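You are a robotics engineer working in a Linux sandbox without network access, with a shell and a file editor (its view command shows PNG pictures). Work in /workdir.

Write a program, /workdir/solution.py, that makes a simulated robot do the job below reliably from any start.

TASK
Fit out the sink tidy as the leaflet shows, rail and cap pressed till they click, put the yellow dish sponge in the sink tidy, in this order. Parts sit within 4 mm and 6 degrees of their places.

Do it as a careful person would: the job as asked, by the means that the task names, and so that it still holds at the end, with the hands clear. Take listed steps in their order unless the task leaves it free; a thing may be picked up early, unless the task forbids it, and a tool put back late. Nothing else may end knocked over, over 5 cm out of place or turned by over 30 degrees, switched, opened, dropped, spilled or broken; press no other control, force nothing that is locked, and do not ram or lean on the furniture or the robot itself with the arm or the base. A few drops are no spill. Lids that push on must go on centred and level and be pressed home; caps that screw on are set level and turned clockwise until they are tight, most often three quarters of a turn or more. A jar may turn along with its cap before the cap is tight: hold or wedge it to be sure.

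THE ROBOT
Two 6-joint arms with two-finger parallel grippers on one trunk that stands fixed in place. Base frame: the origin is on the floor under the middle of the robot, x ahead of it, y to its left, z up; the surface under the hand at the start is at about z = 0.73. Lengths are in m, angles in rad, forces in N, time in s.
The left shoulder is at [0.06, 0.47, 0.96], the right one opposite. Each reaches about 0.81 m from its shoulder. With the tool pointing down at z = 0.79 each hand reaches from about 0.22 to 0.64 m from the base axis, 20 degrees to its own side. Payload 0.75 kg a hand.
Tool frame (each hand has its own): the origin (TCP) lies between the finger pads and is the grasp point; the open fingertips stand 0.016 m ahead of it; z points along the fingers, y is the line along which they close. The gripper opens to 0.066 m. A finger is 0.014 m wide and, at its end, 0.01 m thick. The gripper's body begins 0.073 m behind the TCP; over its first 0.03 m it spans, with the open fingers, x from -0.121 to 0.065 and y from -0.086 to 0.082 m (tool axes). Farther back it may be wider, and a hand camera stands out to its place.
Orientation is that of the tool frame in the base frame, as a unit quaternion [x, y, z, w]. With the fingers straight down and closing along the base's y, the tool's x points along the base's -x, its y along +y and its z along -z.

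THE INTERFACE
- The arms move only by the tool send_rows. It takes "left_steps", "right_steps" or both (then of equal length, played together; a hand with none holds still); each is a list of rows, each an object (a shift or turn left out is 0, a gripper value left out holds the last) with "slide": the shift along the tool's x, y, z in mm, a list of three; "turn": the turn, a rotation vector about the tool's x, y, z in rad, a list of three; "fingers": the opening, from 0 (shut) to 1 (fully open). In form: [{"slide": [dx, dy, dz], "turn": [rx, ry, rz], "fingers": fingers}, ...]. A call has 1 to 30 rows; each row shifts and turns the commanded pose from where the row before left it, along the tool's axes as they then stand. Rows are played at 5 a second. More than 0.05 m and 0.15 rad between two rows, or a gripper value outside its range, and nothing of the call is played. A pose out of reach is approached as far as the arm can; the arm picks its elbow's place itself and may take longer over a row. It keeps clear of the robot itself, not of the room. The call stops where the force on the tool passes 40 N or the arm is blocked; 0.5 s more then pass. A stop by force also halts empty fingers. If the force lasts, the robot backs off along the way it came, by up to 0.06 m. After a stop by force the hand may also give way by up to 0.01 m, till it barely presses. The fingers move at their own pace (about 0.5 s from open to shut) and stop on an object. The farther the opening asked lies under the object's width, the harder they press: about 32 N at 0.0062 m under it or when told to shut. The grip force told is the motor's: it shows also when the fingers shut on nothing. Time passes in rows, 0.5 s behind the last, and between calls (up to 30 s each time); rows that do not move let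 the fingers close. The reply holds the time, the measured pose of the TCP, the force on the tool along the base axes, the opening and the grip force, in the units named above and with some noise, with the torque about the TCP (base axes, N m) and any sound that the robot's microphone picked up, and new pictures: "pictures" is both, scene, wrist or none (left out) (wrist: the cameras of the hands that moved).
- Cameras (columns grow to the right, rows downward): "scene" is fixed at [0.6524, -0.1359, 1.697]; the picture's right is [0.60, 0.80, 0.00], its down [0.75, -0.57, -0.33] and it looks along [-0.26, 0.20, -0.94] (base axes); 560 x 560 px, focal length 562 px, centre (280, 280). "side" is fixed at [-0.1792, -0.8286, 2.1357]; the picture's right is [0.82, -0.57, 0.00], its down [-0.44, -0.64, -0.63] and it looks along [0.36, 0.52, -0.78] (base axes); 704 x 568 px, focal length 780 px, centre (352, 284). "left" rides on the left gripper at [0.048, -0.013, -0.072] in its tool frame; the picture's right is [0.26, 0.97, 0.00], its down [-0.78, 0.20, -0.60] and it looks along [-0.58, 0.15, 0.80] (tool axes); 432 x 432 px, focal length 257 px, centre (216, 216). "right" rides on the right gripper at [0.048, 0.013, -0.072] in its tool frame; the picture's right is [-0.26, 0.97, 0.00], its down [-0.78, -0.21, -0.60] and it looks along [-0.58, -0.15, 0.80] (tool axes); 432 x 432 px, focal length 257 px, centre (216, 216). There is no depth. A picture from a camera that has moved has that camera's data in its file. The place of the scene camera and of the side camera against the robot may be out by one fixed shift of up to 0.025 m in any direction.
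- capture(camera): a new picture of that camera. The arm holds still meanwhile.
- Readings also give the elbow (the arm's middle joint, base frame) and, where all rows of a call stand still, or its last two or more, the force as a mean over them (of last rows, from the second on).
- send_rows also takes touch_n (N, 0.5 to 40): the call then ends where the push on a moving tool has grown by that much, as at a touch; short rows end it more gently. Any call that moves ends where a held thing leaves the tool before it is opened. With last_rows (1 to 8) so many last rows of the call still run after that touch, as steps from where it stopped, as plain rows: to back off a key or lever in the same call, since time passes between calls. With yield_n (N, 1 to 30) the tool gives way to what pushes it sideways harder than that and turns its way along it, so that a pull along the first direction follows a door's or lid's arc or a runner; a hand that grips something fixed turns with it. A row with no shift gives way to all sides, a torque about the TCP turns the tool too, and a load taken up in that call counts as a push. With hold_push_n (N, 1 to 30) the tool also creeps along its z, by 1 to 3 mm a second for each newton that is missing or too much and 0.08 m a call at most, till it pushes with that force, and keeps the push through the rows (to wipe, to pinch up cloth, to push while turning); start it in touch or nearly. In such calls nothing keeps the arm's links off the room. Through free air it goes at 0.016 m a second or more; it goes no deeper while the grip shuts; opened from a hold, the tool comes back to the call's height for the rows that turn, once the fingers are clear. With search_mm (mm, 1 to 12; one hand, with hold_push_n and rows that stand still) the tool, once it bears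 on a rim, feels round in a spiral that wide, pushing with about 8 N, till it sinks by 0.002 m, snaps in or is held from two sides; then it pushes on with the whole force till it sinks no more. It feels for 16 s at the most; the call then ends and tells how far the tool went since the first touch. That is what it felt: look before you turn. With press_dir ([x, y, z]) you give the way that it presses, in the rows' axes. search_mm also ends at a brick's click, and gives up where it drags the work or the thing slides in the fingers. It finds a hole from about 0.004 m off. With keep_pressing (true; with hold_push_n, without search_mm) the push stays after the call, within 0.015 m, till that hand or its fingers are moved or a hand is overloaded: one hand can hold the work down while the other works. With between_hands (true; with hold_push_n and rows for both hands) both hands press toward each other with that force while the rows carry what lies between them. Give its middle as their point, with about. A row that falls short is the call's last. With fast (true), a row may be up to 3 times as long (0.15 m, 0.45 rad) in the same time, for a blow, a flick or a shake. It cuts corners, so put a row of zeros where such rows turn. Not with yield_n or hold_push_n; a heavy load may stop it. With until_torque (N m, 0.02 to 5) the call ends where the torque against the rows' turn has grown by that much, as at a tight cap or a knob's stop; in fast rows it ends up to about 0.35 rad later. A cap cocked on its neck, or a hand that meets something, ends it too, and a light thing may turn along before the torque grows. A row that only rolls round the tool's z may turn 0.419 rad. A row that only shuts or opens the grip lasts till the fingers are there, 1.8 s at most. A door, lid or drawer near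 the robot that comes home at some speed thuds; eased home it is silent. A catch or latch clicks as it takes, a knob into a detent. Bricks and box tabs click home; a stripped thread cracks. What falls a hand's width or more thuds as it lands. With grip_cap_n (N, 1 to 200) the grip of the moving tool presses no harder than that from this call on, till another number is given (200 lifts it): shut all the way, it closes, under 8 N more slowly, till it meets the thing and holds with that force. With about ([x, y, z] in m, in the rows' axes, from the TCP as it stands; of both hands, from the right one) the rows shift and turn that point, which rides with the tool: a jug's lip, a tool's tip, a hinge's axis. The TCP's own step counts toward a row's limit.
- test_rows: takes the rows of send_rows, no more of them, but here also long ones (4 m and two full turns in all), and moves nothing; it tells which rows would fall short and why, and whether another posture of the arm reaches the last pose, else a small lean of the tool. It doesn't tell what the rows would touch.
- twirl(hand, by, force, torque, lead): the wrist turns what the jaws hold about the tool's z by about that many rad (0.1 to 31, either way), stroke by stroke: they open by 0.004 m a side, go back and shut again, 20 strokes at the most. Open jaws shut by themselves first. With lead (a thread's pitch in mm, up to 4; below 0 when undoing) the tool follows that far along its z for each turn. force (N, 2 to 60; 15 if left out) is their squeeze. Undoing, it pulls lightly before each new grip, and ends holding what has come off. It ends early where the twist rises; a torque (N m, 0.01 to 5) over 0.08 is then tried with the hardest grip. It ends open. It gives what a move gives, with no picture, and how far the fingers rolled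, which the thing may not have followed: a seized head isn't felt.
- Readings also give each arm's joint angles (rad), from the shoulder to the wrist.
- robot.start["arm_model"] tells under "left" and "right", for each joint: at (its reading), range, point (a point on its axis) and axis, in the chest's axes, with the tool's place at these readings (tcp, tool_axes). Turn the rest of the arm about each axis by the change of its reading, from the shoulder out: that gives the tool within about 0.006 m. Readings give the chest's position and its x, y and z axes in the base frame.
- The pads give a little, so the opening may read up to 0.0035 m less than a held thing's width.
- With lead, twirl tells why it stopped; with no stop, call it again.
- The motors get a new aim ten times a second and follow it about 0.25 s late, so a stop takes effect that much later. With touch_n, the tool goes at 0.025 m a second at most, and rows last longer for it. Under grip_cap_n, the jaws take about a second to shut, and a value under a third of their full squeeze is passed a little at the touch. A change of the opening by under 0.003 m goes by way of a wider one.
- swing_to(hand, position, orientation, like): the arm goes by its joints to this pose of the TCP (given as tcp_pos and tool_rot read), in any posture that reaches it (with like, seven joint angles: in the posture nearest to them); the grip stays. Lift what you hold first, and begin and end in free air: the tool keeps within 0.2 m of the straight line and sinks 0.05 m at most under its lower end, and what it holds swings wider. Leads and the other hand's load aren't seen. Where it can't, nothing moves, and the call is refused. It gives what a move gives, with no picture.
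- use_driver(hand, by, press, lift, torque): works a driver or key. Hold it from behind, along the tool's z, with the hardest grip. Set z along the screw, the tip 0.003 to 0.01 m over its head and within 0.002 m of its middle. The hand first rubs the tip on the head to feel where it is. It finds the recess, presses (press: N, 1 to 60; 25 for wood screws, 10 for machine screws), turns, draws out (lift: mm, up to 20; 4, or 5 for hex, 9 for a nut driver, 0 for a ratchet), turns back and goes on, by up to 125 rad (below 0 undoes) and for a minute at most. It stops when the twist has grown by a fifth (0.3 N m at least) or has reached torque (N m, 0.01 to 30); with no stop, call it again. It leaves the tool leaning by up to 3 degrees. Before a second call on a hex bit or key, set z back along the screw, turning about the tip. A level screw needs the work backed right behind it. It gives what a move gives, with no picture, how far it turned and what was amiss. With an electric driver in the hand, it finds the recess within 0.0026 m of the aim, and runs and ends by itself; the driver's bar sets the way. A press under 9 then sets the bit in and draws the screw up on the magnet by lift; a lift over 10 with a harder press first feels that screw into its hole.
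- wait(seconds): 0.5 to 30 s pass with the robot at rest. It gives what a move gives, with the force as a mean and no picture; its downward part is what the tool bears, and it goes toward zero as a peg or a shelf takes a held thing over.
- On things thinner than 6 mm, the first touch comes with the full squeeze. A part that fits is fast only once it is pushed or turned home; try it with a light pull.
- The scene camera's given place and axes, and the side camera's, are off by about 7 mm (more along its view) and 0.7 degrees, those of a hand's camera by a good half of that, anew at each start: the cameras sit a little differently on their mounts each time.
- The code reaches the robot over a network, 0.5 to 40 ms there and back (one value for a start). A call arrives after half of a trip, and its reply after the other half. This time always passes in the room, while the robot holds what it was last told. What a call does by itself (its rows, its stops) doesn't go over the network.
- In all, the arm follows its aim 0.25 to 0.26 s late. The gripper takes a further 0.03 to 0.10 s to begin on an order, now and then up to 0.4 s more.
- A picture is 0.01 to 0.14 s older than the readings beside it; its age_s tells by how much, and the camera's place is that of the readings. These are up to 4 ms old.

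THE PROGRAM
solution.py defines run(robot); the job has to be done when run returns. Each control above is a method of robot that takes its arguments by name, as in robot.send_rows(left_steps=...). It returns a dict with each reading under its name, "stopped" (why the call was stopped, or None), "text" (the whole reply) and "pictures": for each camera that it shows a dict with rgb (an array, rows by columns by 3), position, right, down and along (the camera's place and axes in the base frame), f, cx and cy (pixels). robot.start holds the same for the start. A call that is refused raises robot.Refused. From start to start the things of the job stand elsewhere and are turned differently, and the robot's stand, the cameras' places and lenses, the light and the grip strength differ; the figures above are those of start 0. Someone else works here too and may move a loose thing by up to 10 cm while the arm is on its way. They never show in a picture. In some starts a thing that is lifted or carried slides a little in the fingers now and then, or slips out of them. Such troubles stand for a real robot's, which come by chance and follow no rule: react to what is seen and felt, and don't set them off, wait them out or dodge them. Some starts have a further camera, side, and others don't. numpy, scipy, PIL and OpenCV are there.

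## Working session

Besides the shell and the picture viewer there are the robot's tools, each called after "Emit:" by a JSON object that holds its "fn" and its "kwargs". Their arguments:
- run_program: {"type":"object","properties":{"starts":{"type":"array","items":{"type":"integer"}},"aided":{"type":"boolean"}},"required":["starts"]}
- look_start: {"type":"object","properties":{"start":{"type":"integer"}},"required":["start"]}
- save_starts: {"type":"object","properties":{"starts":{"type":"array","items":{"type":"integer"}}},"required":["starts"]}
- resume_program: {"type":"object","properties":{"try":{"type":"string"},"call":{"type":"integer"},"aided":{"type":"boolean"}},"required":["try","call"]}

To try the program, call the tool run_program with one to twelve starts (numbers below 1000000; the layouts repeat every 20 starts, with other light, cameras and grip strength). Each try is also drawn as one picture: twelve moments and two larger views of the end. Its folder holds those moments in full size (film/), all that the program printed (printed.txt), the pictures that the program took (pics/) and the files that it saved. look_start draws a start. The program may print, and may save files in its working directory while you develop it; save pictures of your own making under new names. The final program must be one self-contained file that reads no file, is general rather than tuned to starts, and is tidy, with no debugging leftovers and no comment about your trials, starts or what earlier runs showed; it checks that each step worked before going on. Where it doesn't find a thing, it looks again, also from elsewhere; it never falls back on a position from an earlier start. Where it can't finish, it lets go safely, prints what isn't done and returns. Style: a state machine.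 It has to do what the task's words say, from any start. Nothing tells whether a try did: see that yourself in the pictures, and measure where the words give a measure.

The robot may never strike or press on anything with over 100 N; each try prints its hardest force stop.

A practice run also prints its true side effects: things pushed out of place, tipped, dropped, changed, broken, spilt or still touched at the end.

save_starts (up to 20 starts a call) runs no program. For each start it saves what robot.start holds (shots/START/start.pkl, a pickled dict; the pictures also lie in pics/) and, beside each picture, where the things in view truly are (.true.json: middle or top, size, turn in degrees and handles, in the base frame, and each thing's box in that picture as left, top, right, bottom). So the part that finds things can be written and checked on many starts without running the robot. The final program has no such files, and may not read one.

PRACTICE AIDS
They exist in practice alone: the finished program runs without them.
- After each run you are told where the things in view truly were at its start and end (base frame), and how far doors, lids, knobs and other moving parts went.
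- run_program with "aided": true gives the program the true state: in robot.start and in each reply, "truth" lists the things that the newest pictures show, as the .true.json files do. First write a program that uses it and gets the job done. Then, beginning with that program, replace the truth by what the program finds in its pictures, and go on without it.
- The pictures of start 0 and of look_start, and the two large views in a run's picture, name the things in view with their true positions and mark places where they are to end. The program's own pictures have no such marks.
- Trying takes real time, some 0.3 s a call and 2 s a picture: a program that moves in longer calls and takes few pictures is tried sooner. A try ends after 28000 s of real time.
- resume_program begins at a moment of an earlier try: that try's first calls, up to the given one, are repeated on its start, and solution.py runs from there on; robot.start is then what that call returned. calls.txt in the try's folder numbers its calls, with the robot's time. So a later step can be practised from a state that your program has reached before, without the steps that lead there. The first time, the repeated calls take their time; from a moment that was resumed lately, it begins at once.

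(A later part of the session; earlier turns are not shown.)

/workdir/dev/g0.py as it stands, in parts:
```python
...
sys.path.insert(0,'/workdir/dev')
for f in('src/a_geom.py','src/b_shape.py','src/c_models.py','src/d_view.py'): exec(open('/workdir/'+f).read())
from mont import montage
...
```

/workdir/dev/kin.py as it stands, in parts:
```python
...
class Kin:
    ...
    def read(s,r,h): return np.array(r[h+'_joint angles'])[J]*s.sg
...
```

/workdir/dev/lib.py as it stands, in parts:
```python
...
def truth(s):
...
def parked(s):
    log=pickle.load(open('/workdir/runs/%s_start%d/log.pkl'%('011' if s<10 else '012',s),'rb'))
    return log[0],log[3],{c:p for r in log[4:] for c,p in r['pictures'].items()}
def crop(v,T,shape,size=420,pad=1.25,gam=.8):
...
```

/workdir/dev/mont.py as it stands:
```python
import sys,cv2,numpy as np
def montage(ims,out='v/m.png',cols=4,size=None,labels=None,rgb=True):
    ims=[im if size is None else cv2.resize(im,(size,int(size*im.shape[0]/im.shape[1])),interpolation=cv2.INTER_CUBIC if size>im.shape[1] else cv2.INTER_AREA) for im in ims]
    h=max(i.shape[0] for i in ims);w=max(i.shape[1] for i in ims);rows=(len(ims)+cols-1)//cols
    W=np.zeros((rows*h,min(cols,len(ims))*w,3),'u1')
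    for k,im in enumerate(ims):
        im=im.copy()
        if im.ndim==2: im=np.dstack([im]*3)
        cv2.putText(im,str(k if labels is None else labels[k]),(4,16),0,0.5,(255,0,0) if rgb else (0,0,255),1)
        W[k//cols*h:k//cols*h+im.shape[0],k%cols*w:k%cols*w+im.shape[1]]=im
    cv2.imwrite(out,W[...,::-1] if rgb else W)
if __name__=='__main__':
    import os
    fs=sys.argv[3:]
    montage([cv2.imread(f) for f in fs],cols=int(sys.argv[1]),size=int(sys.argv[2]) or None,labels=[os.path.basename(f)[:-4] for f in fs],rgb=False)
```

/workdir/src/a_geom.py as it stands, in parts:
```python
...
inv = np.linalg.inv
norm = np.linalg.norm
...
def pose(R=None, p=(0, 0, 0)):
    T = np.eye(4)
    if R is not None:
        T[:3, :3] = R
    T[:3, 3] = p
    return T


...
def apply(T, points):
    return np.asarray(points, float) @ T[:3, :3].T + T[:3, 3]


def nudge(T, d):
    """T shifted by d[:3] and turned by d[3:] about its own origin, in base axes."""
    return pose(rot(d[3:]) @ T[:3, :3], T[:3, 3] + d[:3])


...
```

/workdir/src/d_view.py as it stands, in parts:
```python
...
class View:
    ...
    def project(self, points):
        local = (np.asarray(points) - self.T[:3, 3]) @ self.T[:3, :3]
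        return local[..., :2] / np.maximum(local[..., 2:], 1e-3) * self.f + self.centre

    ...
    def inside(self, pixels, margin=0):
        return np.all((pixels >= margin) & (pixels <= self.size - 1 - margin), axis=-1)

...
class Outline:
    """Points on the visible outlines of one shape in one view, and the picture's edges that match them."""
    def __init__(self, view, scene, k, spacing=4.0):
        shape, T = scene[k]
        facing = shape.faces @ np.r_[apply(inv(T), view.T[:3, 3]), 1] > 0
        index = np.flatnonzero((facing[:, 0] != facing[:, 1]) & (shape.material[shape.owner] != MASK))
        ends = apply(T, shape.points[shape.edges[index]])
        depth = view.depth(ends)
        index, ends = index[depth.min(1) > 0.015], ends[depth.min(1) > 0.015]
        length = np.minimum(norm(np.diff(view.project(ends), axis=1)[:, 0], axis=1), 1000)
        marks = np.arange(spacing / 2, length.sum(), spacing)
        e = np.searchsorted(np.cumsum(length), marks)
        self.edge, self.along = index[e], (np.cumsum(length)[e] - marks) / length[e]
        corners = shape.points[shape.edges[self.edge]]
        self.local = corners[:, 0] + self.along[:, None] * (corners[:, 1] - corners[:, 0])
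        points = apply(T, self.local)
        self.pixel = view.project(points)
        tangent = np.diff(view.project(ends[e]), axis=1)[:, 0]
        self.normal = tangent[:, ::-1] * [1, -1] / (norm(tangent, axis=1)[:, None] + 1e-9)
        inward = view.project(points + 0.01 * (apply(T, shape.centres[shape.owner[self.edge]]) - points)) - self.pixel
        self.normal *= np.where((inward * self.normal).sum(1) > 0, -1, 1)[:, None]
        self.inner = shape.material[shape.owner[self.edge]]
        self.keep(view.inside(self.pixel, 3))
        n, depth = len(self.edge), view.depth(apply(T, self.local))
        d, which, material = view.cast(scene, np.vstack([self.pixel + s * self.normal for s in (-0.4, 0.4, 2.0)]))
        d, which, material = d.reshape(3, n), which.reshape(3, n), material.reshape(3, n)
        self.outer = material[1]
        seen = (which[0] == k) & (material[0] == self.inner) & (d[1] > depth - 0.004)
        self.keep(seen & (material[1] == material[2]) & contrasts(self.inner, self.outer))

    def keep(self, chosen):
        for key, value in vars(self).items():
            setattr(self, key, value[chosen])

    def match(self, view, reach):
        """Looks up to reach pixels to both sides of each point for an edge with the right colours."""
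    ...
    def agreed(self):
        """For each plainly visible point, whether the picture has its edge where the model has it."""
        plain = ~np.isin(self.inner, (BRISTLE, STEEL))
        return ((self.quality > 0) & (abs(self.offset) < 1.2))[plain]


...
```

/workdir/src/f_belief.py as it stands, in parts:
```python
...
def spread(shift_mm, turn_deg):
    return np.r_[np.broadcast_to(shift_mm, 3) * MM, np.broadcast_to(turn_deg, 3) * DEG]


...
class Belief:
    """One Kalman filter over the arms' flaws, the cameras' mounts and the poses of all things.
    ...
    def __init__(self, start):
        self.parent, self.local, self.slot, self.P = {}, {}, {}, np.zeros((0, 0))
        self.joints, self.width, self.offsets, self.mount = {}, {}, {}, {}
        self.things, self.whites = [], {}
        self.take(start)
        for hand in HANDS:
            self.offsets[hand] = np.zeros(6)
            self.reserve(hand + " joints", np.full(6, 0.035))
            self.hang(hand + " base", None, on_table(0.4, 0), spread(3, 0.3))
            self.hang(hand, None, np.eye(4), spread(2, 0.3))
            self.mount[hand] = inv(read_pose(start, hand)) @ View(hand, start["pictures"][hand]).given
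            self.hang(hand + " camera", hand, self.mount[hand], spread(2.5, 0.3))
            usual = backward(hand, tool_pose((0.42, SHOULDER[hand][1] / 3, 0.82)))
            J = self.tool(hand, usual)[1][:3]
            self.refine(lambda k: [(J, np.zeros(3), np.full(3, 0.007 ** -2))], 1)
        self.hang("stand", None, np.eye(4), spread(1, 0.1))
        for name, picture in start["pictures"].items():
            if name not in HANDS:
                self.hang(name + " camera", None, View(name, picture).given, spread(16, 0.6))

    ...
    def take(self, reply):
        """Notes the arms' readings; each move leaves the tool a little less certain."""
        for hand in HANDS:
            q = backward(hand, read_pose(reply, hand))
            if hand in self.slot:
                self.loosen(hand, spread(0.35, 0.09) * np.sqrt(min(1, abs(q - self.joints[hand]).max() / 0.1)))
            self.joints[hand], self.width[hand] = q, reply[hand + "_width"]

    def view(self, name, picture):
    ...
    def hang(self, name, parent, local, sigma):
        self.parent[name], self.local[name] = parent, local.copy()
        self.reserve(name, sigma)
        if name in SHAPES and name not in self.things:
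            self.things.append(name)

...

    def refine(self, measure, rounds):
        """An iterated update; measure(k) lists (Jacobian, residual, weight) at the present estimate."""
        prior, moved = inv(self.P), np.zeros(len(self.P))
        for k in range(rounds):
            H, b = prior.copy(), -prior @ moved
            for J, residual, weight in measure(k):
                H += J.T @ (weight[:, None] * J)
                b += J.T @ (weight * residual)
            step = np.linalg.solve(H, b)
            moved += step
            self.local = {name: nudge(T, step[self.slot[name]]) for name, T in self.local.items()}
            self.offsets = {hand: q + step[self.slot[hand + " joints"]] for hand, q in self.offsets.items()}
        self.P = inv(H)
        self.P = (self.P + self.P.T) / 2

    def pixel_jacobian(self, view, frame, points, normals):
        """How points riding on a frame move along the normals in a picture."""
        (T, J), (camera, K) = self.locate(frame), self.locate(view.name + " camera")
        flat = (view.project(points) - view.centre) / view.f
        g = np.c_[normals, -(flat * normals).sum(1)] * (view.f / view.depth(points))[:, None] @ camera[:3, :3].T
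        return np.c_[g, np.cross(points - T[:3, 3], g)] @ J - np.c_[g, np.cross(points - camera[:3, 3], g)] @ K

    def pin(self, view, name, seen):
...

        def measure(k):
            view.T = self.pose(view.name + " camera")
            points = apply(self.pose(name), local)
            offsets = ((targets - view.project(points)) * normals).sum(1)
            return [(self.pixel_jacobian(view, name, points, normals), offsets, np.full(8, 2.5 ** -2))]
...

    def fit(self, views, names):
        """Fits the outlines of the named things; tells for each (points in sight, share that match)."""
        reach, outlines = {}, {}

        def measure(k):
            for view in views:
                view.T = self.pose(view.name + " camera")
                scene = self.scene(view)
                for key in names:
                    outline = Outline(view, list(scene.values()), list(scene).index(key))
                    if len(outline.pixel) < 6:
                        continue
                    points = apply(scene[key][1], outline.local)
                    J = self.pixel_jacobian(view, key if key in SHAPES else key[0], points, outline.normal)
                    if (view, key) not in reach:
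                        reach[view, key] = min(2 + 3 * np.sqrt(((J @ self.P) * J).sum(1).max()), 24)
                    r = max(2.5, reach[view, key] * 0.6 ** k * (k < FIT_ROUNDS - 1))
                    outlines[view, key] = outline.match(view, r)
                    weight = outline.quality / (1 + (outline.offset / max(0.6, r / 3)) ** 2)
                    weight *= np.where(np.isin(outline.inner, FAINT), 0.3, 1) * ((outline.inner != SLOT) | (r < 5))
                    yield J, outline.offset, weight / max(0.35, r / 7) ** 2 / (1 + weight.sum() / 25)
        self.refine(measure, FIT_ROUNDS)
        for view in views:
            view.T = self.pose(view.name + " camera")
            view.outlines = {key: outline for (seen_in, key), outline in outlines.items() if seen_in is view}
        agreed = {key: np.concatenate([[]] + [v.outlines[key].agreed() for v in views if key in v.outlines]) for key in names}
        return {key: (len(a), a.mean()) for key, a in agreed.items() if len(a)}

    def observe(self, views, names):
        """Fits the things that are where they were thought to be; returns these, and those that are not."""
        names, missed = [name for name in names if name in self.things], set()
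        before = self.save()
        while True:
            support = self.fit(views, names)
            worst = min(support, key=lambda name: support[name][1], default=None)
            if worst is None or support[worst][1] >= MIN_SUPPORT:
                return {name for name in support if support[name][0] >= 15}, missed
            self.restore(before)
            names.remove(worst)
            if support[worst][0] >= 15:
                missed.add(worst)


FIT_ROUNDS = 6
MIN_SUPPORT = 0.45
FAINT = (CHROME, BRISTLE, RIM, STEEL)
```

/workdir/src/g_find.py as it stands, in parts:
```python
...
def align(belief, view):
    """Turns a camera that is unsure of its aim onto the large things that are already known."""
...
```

View /workdir/v/a.png

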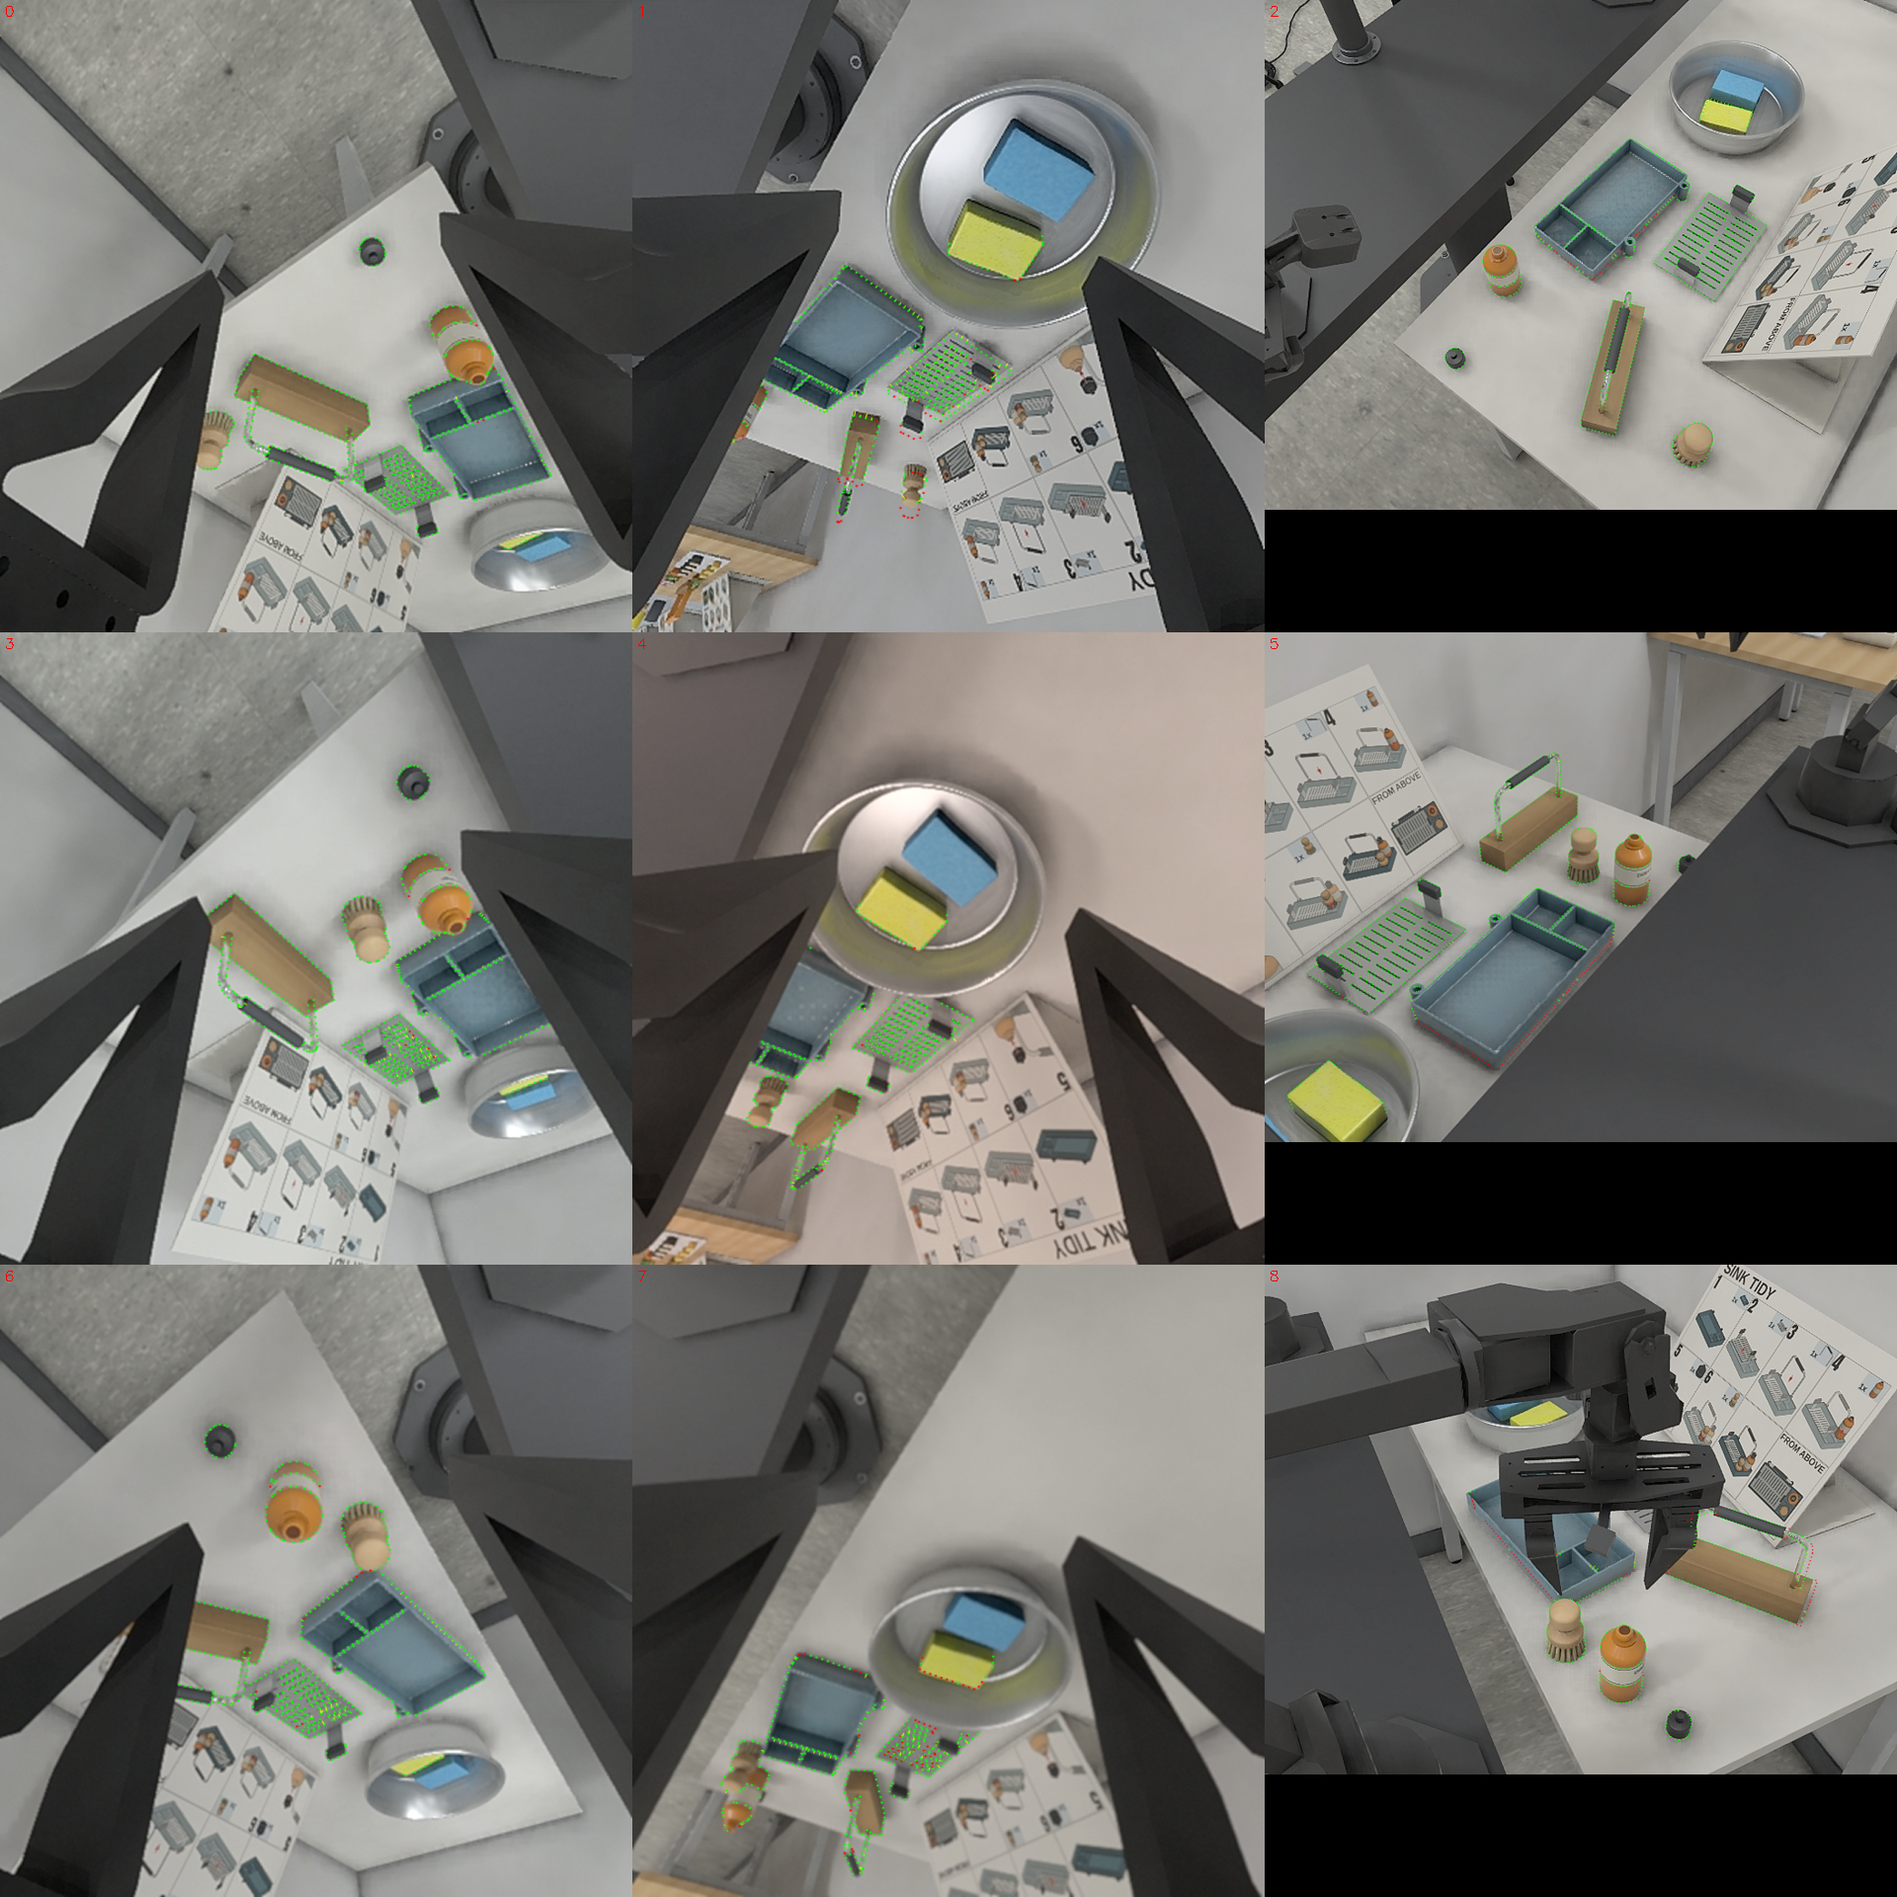

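```bash
cd /workdir && cat > dev/g5.py <<'E'
from lib import *
ims=[];lab=[]
for a in sys.argv[1:]:
    s,cam,name=a.split(':');s=int(s)
    st,rep,pics=parked(s);B=Belief(st);B.take(rep);tr=truth(s);v=B.view(cam,pics[cam])
    for n,T in tr.items(): B.hang(n,None,T,spread(.5,.3))
    align(B,v)
    B.fit([v],['tidy','block','sponge','grid']);r=B.fit([v],['tidy','block','sponge','grid',name])
    ims.append(crop(v,B.pose(name),SHAPES[name],900,.95));lab.append('%s %d %.2f'%(a,*r.get(name,(0,0))))
montage(ims,out='v/a.png',cols=2,size=900,labels=lab)
E
./py dev/g5.py 13:side:tidy 19:side:tidy
```

```text
(no output)
```

View /workdir/v/a.png

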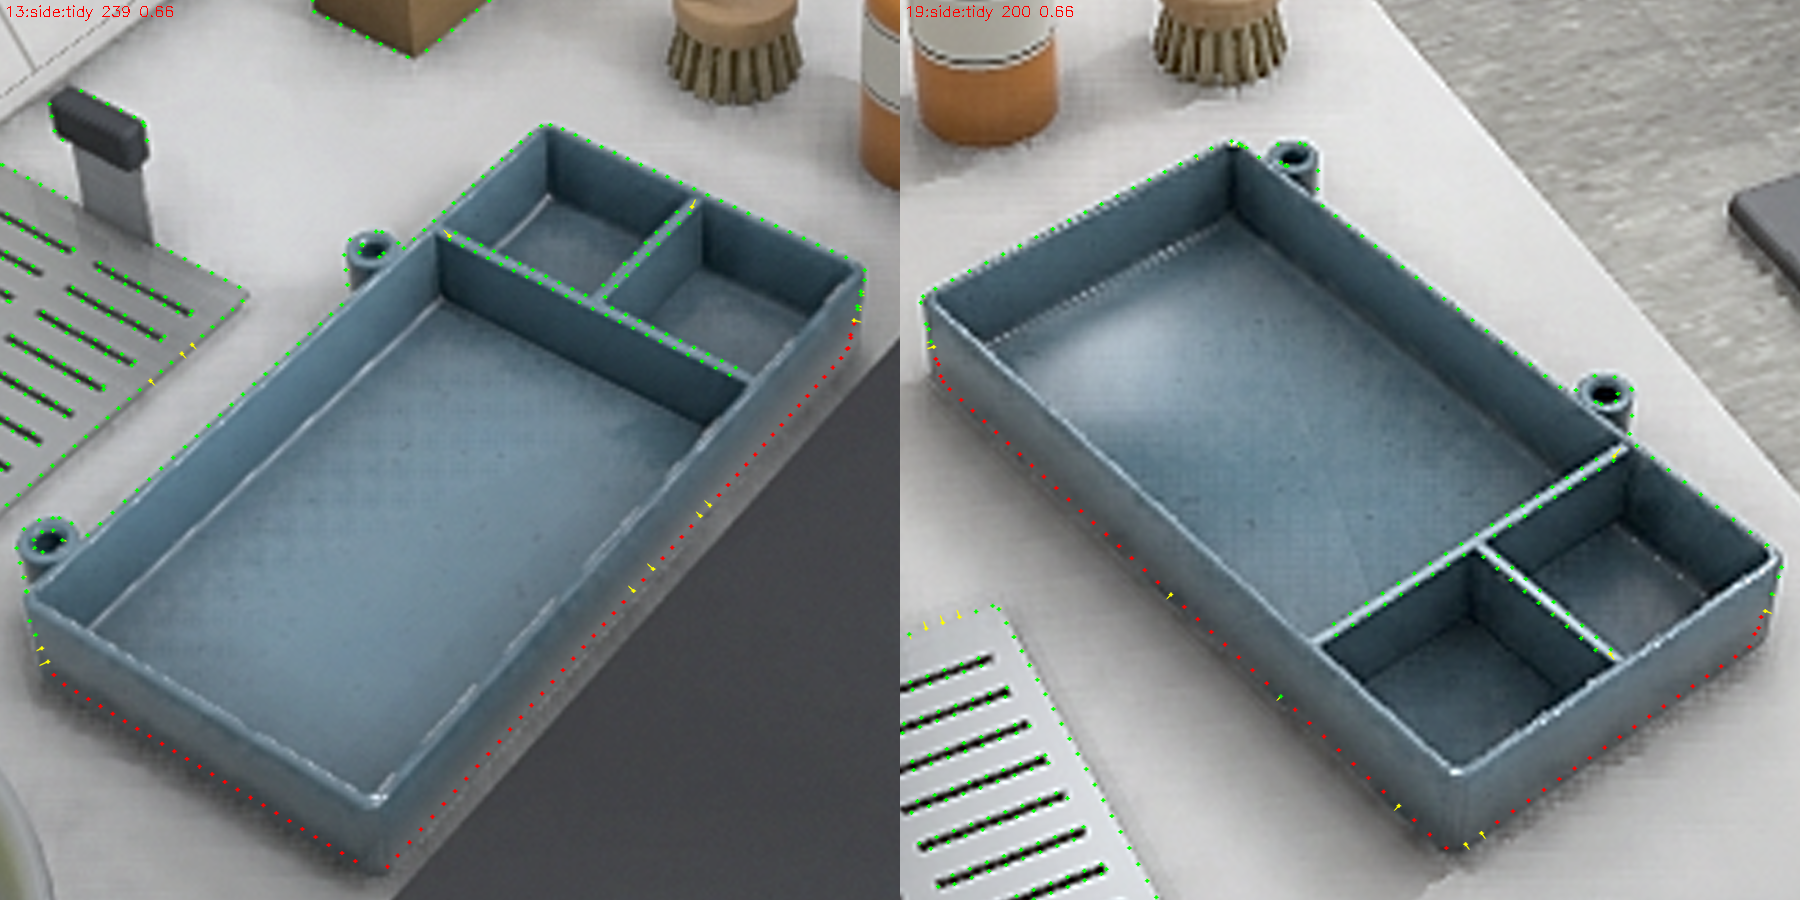

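```bash
cd /workdir
python3 - <<'E'
def sub(f,a,b):
    s=open(f).read(); assert a in s,(f,a); open(f,'w').write(s.replace(a,b,1))
f='src/d_view.py'
sub(f,'''        self.keep(view.inside(self.pixel, 3))
''','''        self.plain = ~np.isin(self.inner, (BRISTLE, STEEL)) & ((self.inner != BLUE) | (self.local[:, 2] > 0.012))
        self.keep(view.inside(self.pixel, 3))
''')
sub(f,'''        plain = ~np.isin(self.inner, (BRISTLE, STEEL))
        return ((self.quality > 0) & (abs(self.offset) < 1.2))[plain]''','''        return ((self.quality > 0) & (abs(self.offset) < 1.2))[self.plain]''')
f='src/f_belief.py'
s=open(f).read()
a=s.index('    def refine');b=s.index('    def pixel_jacobian')
s=s[:a]+'''    def refine(self, measure, rounds):
        """An iterated update; measure() lists (Jacobian, residual, weight) at the present estimate, or nothing when done."""
        prior, moved = inv(self.P), np.zeros(len(self.P))
        H = prior
        for _ in range(rounds):
            terms = list(measure())
            if not terms:
                break
            H = prior + sum(J.T @ (weight[:, None] * J) for J, _, weight in terms)
            step = np.linalg.solve(H, sum(J.T @ (weight * residual) for J, residual, weight in terms) - prior @ moved)
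            moved += step
            self.local = {name: nudge(T, step[self.slot[name]]) for name, T in self.local.items()}
            self.offsets = {hand: q + step[self.slot[hand + " joints"]] for hand, q in self.offsets.items()}
        self.P = inv(H)
        self.P = (self.P + self.P.T) / 2

'''+s[b:]
s=s.replace('lambda k: [(J','lambda: [(J').replace('        def measure(k):\n            view.T','        def measure():\n            view.T')
a=s.index('    def fit');b=s.index('    def observe')
s=s[:a]+'''    def fit(self, views, names):
        """Fits the outlines of the named things; tells for each (points in sight, share that match)."""
        reach, outlines, calm = {}, {}, []

        def measure():
            if sum(calm) == 2:
                return
            for view in views:
                view.T = self.pose(view.name + " camera")
                scene = self.scene(view)
                for key in names:
                    T, last = scene[key][1], outlines.pop((view, key), None)
                    outline = Outline(view, list(scene.values()), list(scene).index(key))
                    if len(outline.pixel) < 6:
                        continue
                    J = self.pixel_jacobian(view, key if key in SHAPES else key[0], apply(T, outline.local), outline.normal)
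                    if last is None:
                        r = min(2 + 3 * np.sqrt(((J @ self.P) * J).sum(1).max()), 24)
                    else:
                        moved = norm(view.project(apply(T, last.local)) - last.pixel, axis=1).max()
                        r = np.clip(2 + 3 * moved, 0.55 * reach[view, key], reach[view, key])
                    r = reach[view, key] = max(r, FINE_REACH)
                    outlines[view, key] = outline.match(view, r)
                    weight = outline.quality / (1 + (outline.offset / max(0.6, r / 3)) ** 2)
                    weight *= np.where(outline.plain & ~np.isin(outline.inner, (CHROME, RIM)), 1, 0.3)
                    weight *= (outline.inner != SLOT) | (r < 5)
                    yield J, outline.offset, weight / max(0.35, r / 7) ** 2 / (1 + weight.sum() / 25)
            calm.append(all(reach[key] == FINE_REACH for key in outlines))
        self.refine(measure, 10)
        for view in views:
            view.T = self.pose(view.name + " camera")
            view.outlines = {key: outline for (seen_in, key), outline in outlines.items() if seen_in is view}
        agreed = {key: np.concatenate([[]] + [v.outlines[key].agreed() for v in views if key in v.outlines]) for key in names}
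        return {key: (len(a), a.mean()) for key, a in agreed.items() if len(a)}

'''+s[b:]
s=s.replace('FIT_ROUNDS = 6\n','FINE_REACH = 2.5\n').replace('FAINT = (CHROME, BRISTLE, RIM, STEEL)\n','')
open(f,'w').write(s)
E
./py dev/g6.py | cut -c1-220
```

```text
1 9.1 13.7s ['100', '100', '51', '98'] lea 20.1/2 off [ 1.8  -5.3  -0.32] tid 0.0/-0 blo 0.8/-0 spo 2.2/0 bow 3.5/0 gri 1.2/-0 bot 0.3/0 bru 0.5/0 cap 0.2/0 
      right: rai 12/75 | left: spo 19/47 | side: 
0 10.3 14.9s ['90', '74', '60', '100'] off [-1.04 -0.53 -0.62] tid 0.0/0 blo 0.8/-0 spo 1.4/0 bow 1.9/0 gri 1.0/0 bot 1.1/0 bru 0.7/0 cap 1.5/0 
      right:  | left: tid 99/79 rai 42/78 spo 16/68 | side: 
2 6.4 10.6s ['100', '92', '79', '96'] lea 9.7/0 off [ 0.52 -3.27 -0.22] tid 0.0/-0 blo 0.7/0 spo 2.6/-0 bow 5.1/0 gri 0.5/0 bot 1.1/0 bru 1.3/0 cap 1.8/0 
      right:  | left:  | side: 
3 6.0 11.2s ['100', '96', '49', '95'] lea 15.0/0 off [-1.42 -1.17 -0.39] tid 0.0/0 blo 1.1/-0 spo 3.0/0 bow 2.2/0 gri 1.0/0 bot 1.8/0 bru 2.2/0 cap 1.0/0 
      right:  | left: spo 18/33 gri 135/62 | side: 
4 6.0 10.2s ['98', '61', '67', '96'] off [-2.11  3.04 -0.39] tid 0.0/-0 blo 0.8/-0 spo 2.6/1 bow 0.6/0 gri 2.1/1 bot 1.1/0 bru 0.8/0 cap 0.5/0 
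      right:  | left: spo 19/73 | side: 
5 9.1 13.3s ['86', '56', '52', '91'] off [-2.11  2.08 -0.23] tid 0.0/0 blo 2.0/0 spo 1.4/0 bow 1.8/0 gri 0.2/1 bot 1.7/0 bru 1.4/0 cap 1.4/0 
      right:  | left:  | side: 
6 8.9 12.3s ['94', '57', '73', '90'] off [ 2.94  0.7  -0.34] tid 0.0/0 blo 0.6/0 spo 1.9/-0 bow 2.6/0 gri 0.8/-0 bot 0.3/0 bru 1.1/0 cap 1.2/0 
      right:  | left: spo 19/78 bru 8/75 | side: spo 20/75
7 5.5 10.4s ['100', '71', '58', '98'] lea 18.4/3 off [-2.9   0.85 -0.19] tid 0.0/0 blo 0.6/-0 spo 0.6/0 bow 3.3/0 gri 0.8/-0 bot 0.4/0 bru 0.7/0 cap 0.5/0 
      right:  | left:  | side: 
8 7.5 11.5s ['100', '61', '53', '98'] lea 11.1/-1 off [ 0.33 -1.18 -0.52] tid 0.0/0 blo 2.2/-0 spo 0.1/-1 bow 0.3/0 gri 1.0/-1 bot 1.8/0 bru 1.1/0 cap 2.5/0 
      right:  | left: tid 78/76 spo 19/31 gri 137/69 | side: 
9 7.2 11.2s ['100', '100', '80', '96'] lea 13.1/2 off [ 3.25 -1.41 -0.21] tid 0.0/1 blo 2.0/0 spo 1.3/1 bow 4.8/0 gri 1.5/1 bot 1.6/0 bru 2.2/0 cap 1.9/0 
      right:  | left: spo 20/30 gri 137/76 | side: spo 33/75
10 6.2 9.3s ['95', '72', '52', '95'] off [ 2.12 -2.7  -0.17] tid 0.0/0 blo 4.2/1 spo 1.1/0 gri 1.8/0 bot 2.3/0 bru 3.7/0 cap 1.8/0 
      right:  | left: spo 18/38 | side: tid 15/33 blo 42/45 rai 56/10 spo 20/0 gri 283/43 cap 7/0
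11 6.1 9.6s ['100', '66', '69', '95'] lea 10.4/0 off [-2.38  0.15 -0.5 ] tid 0.0/-0 blo 1.3/0 spo 0.9/0 bow 4.8/0 gri 0.3/0 bot 1.6/0 bru 0.9/0 cap 2.0/0 
      right:  | left: spo 21/42 | side: spo 21/76
12 5.0 8.4s ['100', '64', '83', '97'] lea 6.8/0 off [-3.7   0.46 -0.49] tid 0.0/0 blo 0.5/-0 spo 0.7/0 bow 4.0/0 gri 0.5/0 bot 1.2/0 bru 0.6/0 cap 0.8/0 
      right:  | left: rai 48/75 spo 19/52 | side: 
13 5.7 9.7s ['100', '88', '96', '100'] lea 5.4/1 off [-2.38  2.43 -0.1 ] tid 0.0/-0 blo 0.7/0 spo 0.7/1 bow 4.1/0 gri 0.1/1 bot 0.7/0 bru 0.9/0 cap 0.6/0 
      right:  | left:  | side: 
14 5.8 9.9s ['90', '64', '48', '94'] off [ 2.4  -2.38 -0.19] tid 0.0/-0 blo 1.7/-0 spo 1.9/0 gri 0.8/0 bot 0.9/0 bru 0.8/0 cap 0.9/0 
      right:  | left: tid 75/77 spo 10/60 cap 9/77 | side: cap 9/66
15 5.2 9.5s ['100', '98', '67', '97'] lea 11.9/3 off [-3.43  1.2  -0.26] tid 0.0/-0 blo 1.1/-0 spo 1.0/0 bow 3.3/0 gri 0.6/0 bot 1.2/0 bru 0.9/0 cap 1.3/0 
      right:  | left:  | side: 
16 5.8 9.2s ['100', '60', '54', '95'] lea 13.7/0 off [-3.33 -0.99 -0.07] tid 0.0/-0 blo 0.5/-0 spo 0.7/0 bow 3.8/0 gri 0.8/0 bot 1.0/0 bru 1.3/0 cap 0.9/0 
      right:  | left: spo 19/52 | side: 
17 5.0 7.7s ['100', '66', '72', '100'] lea 15.2/0 off [-1.24 -2.36 -0.26] tid 0.0/0 blo 0.1/-0 spo 1.2/1 bow 2.8/0 gri 0.4/-1 bot 0.7/0 bru 1.0/0 cap 0.5/0 
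      right:  | left:  | side: 
18 6.1 10.4s ['100', '88', '92', '100'] lea 9.9/3 off [ 1.85  0.34 -0.15] tid 0.0/-0 blo 1.5/1 spo 1.7/1 bow 3.5/0 gri 0.7/1 bot 1.8/0 bru 1.9/0 cap 2.0/0 
      right:  | left:  | side: 
19 4.7 7.7s ['95', '59', '61', '100'] off [-2.06  1.56 -0.25] tid 0.0/1 blo 1.6/1 spo 3.0/1 bow 5.2/0 gri 1.0/0 bot 1.4/0 bru 1.3/0 cap 1.3/0 
      right:  | left: spo 19/47 | side: 
```

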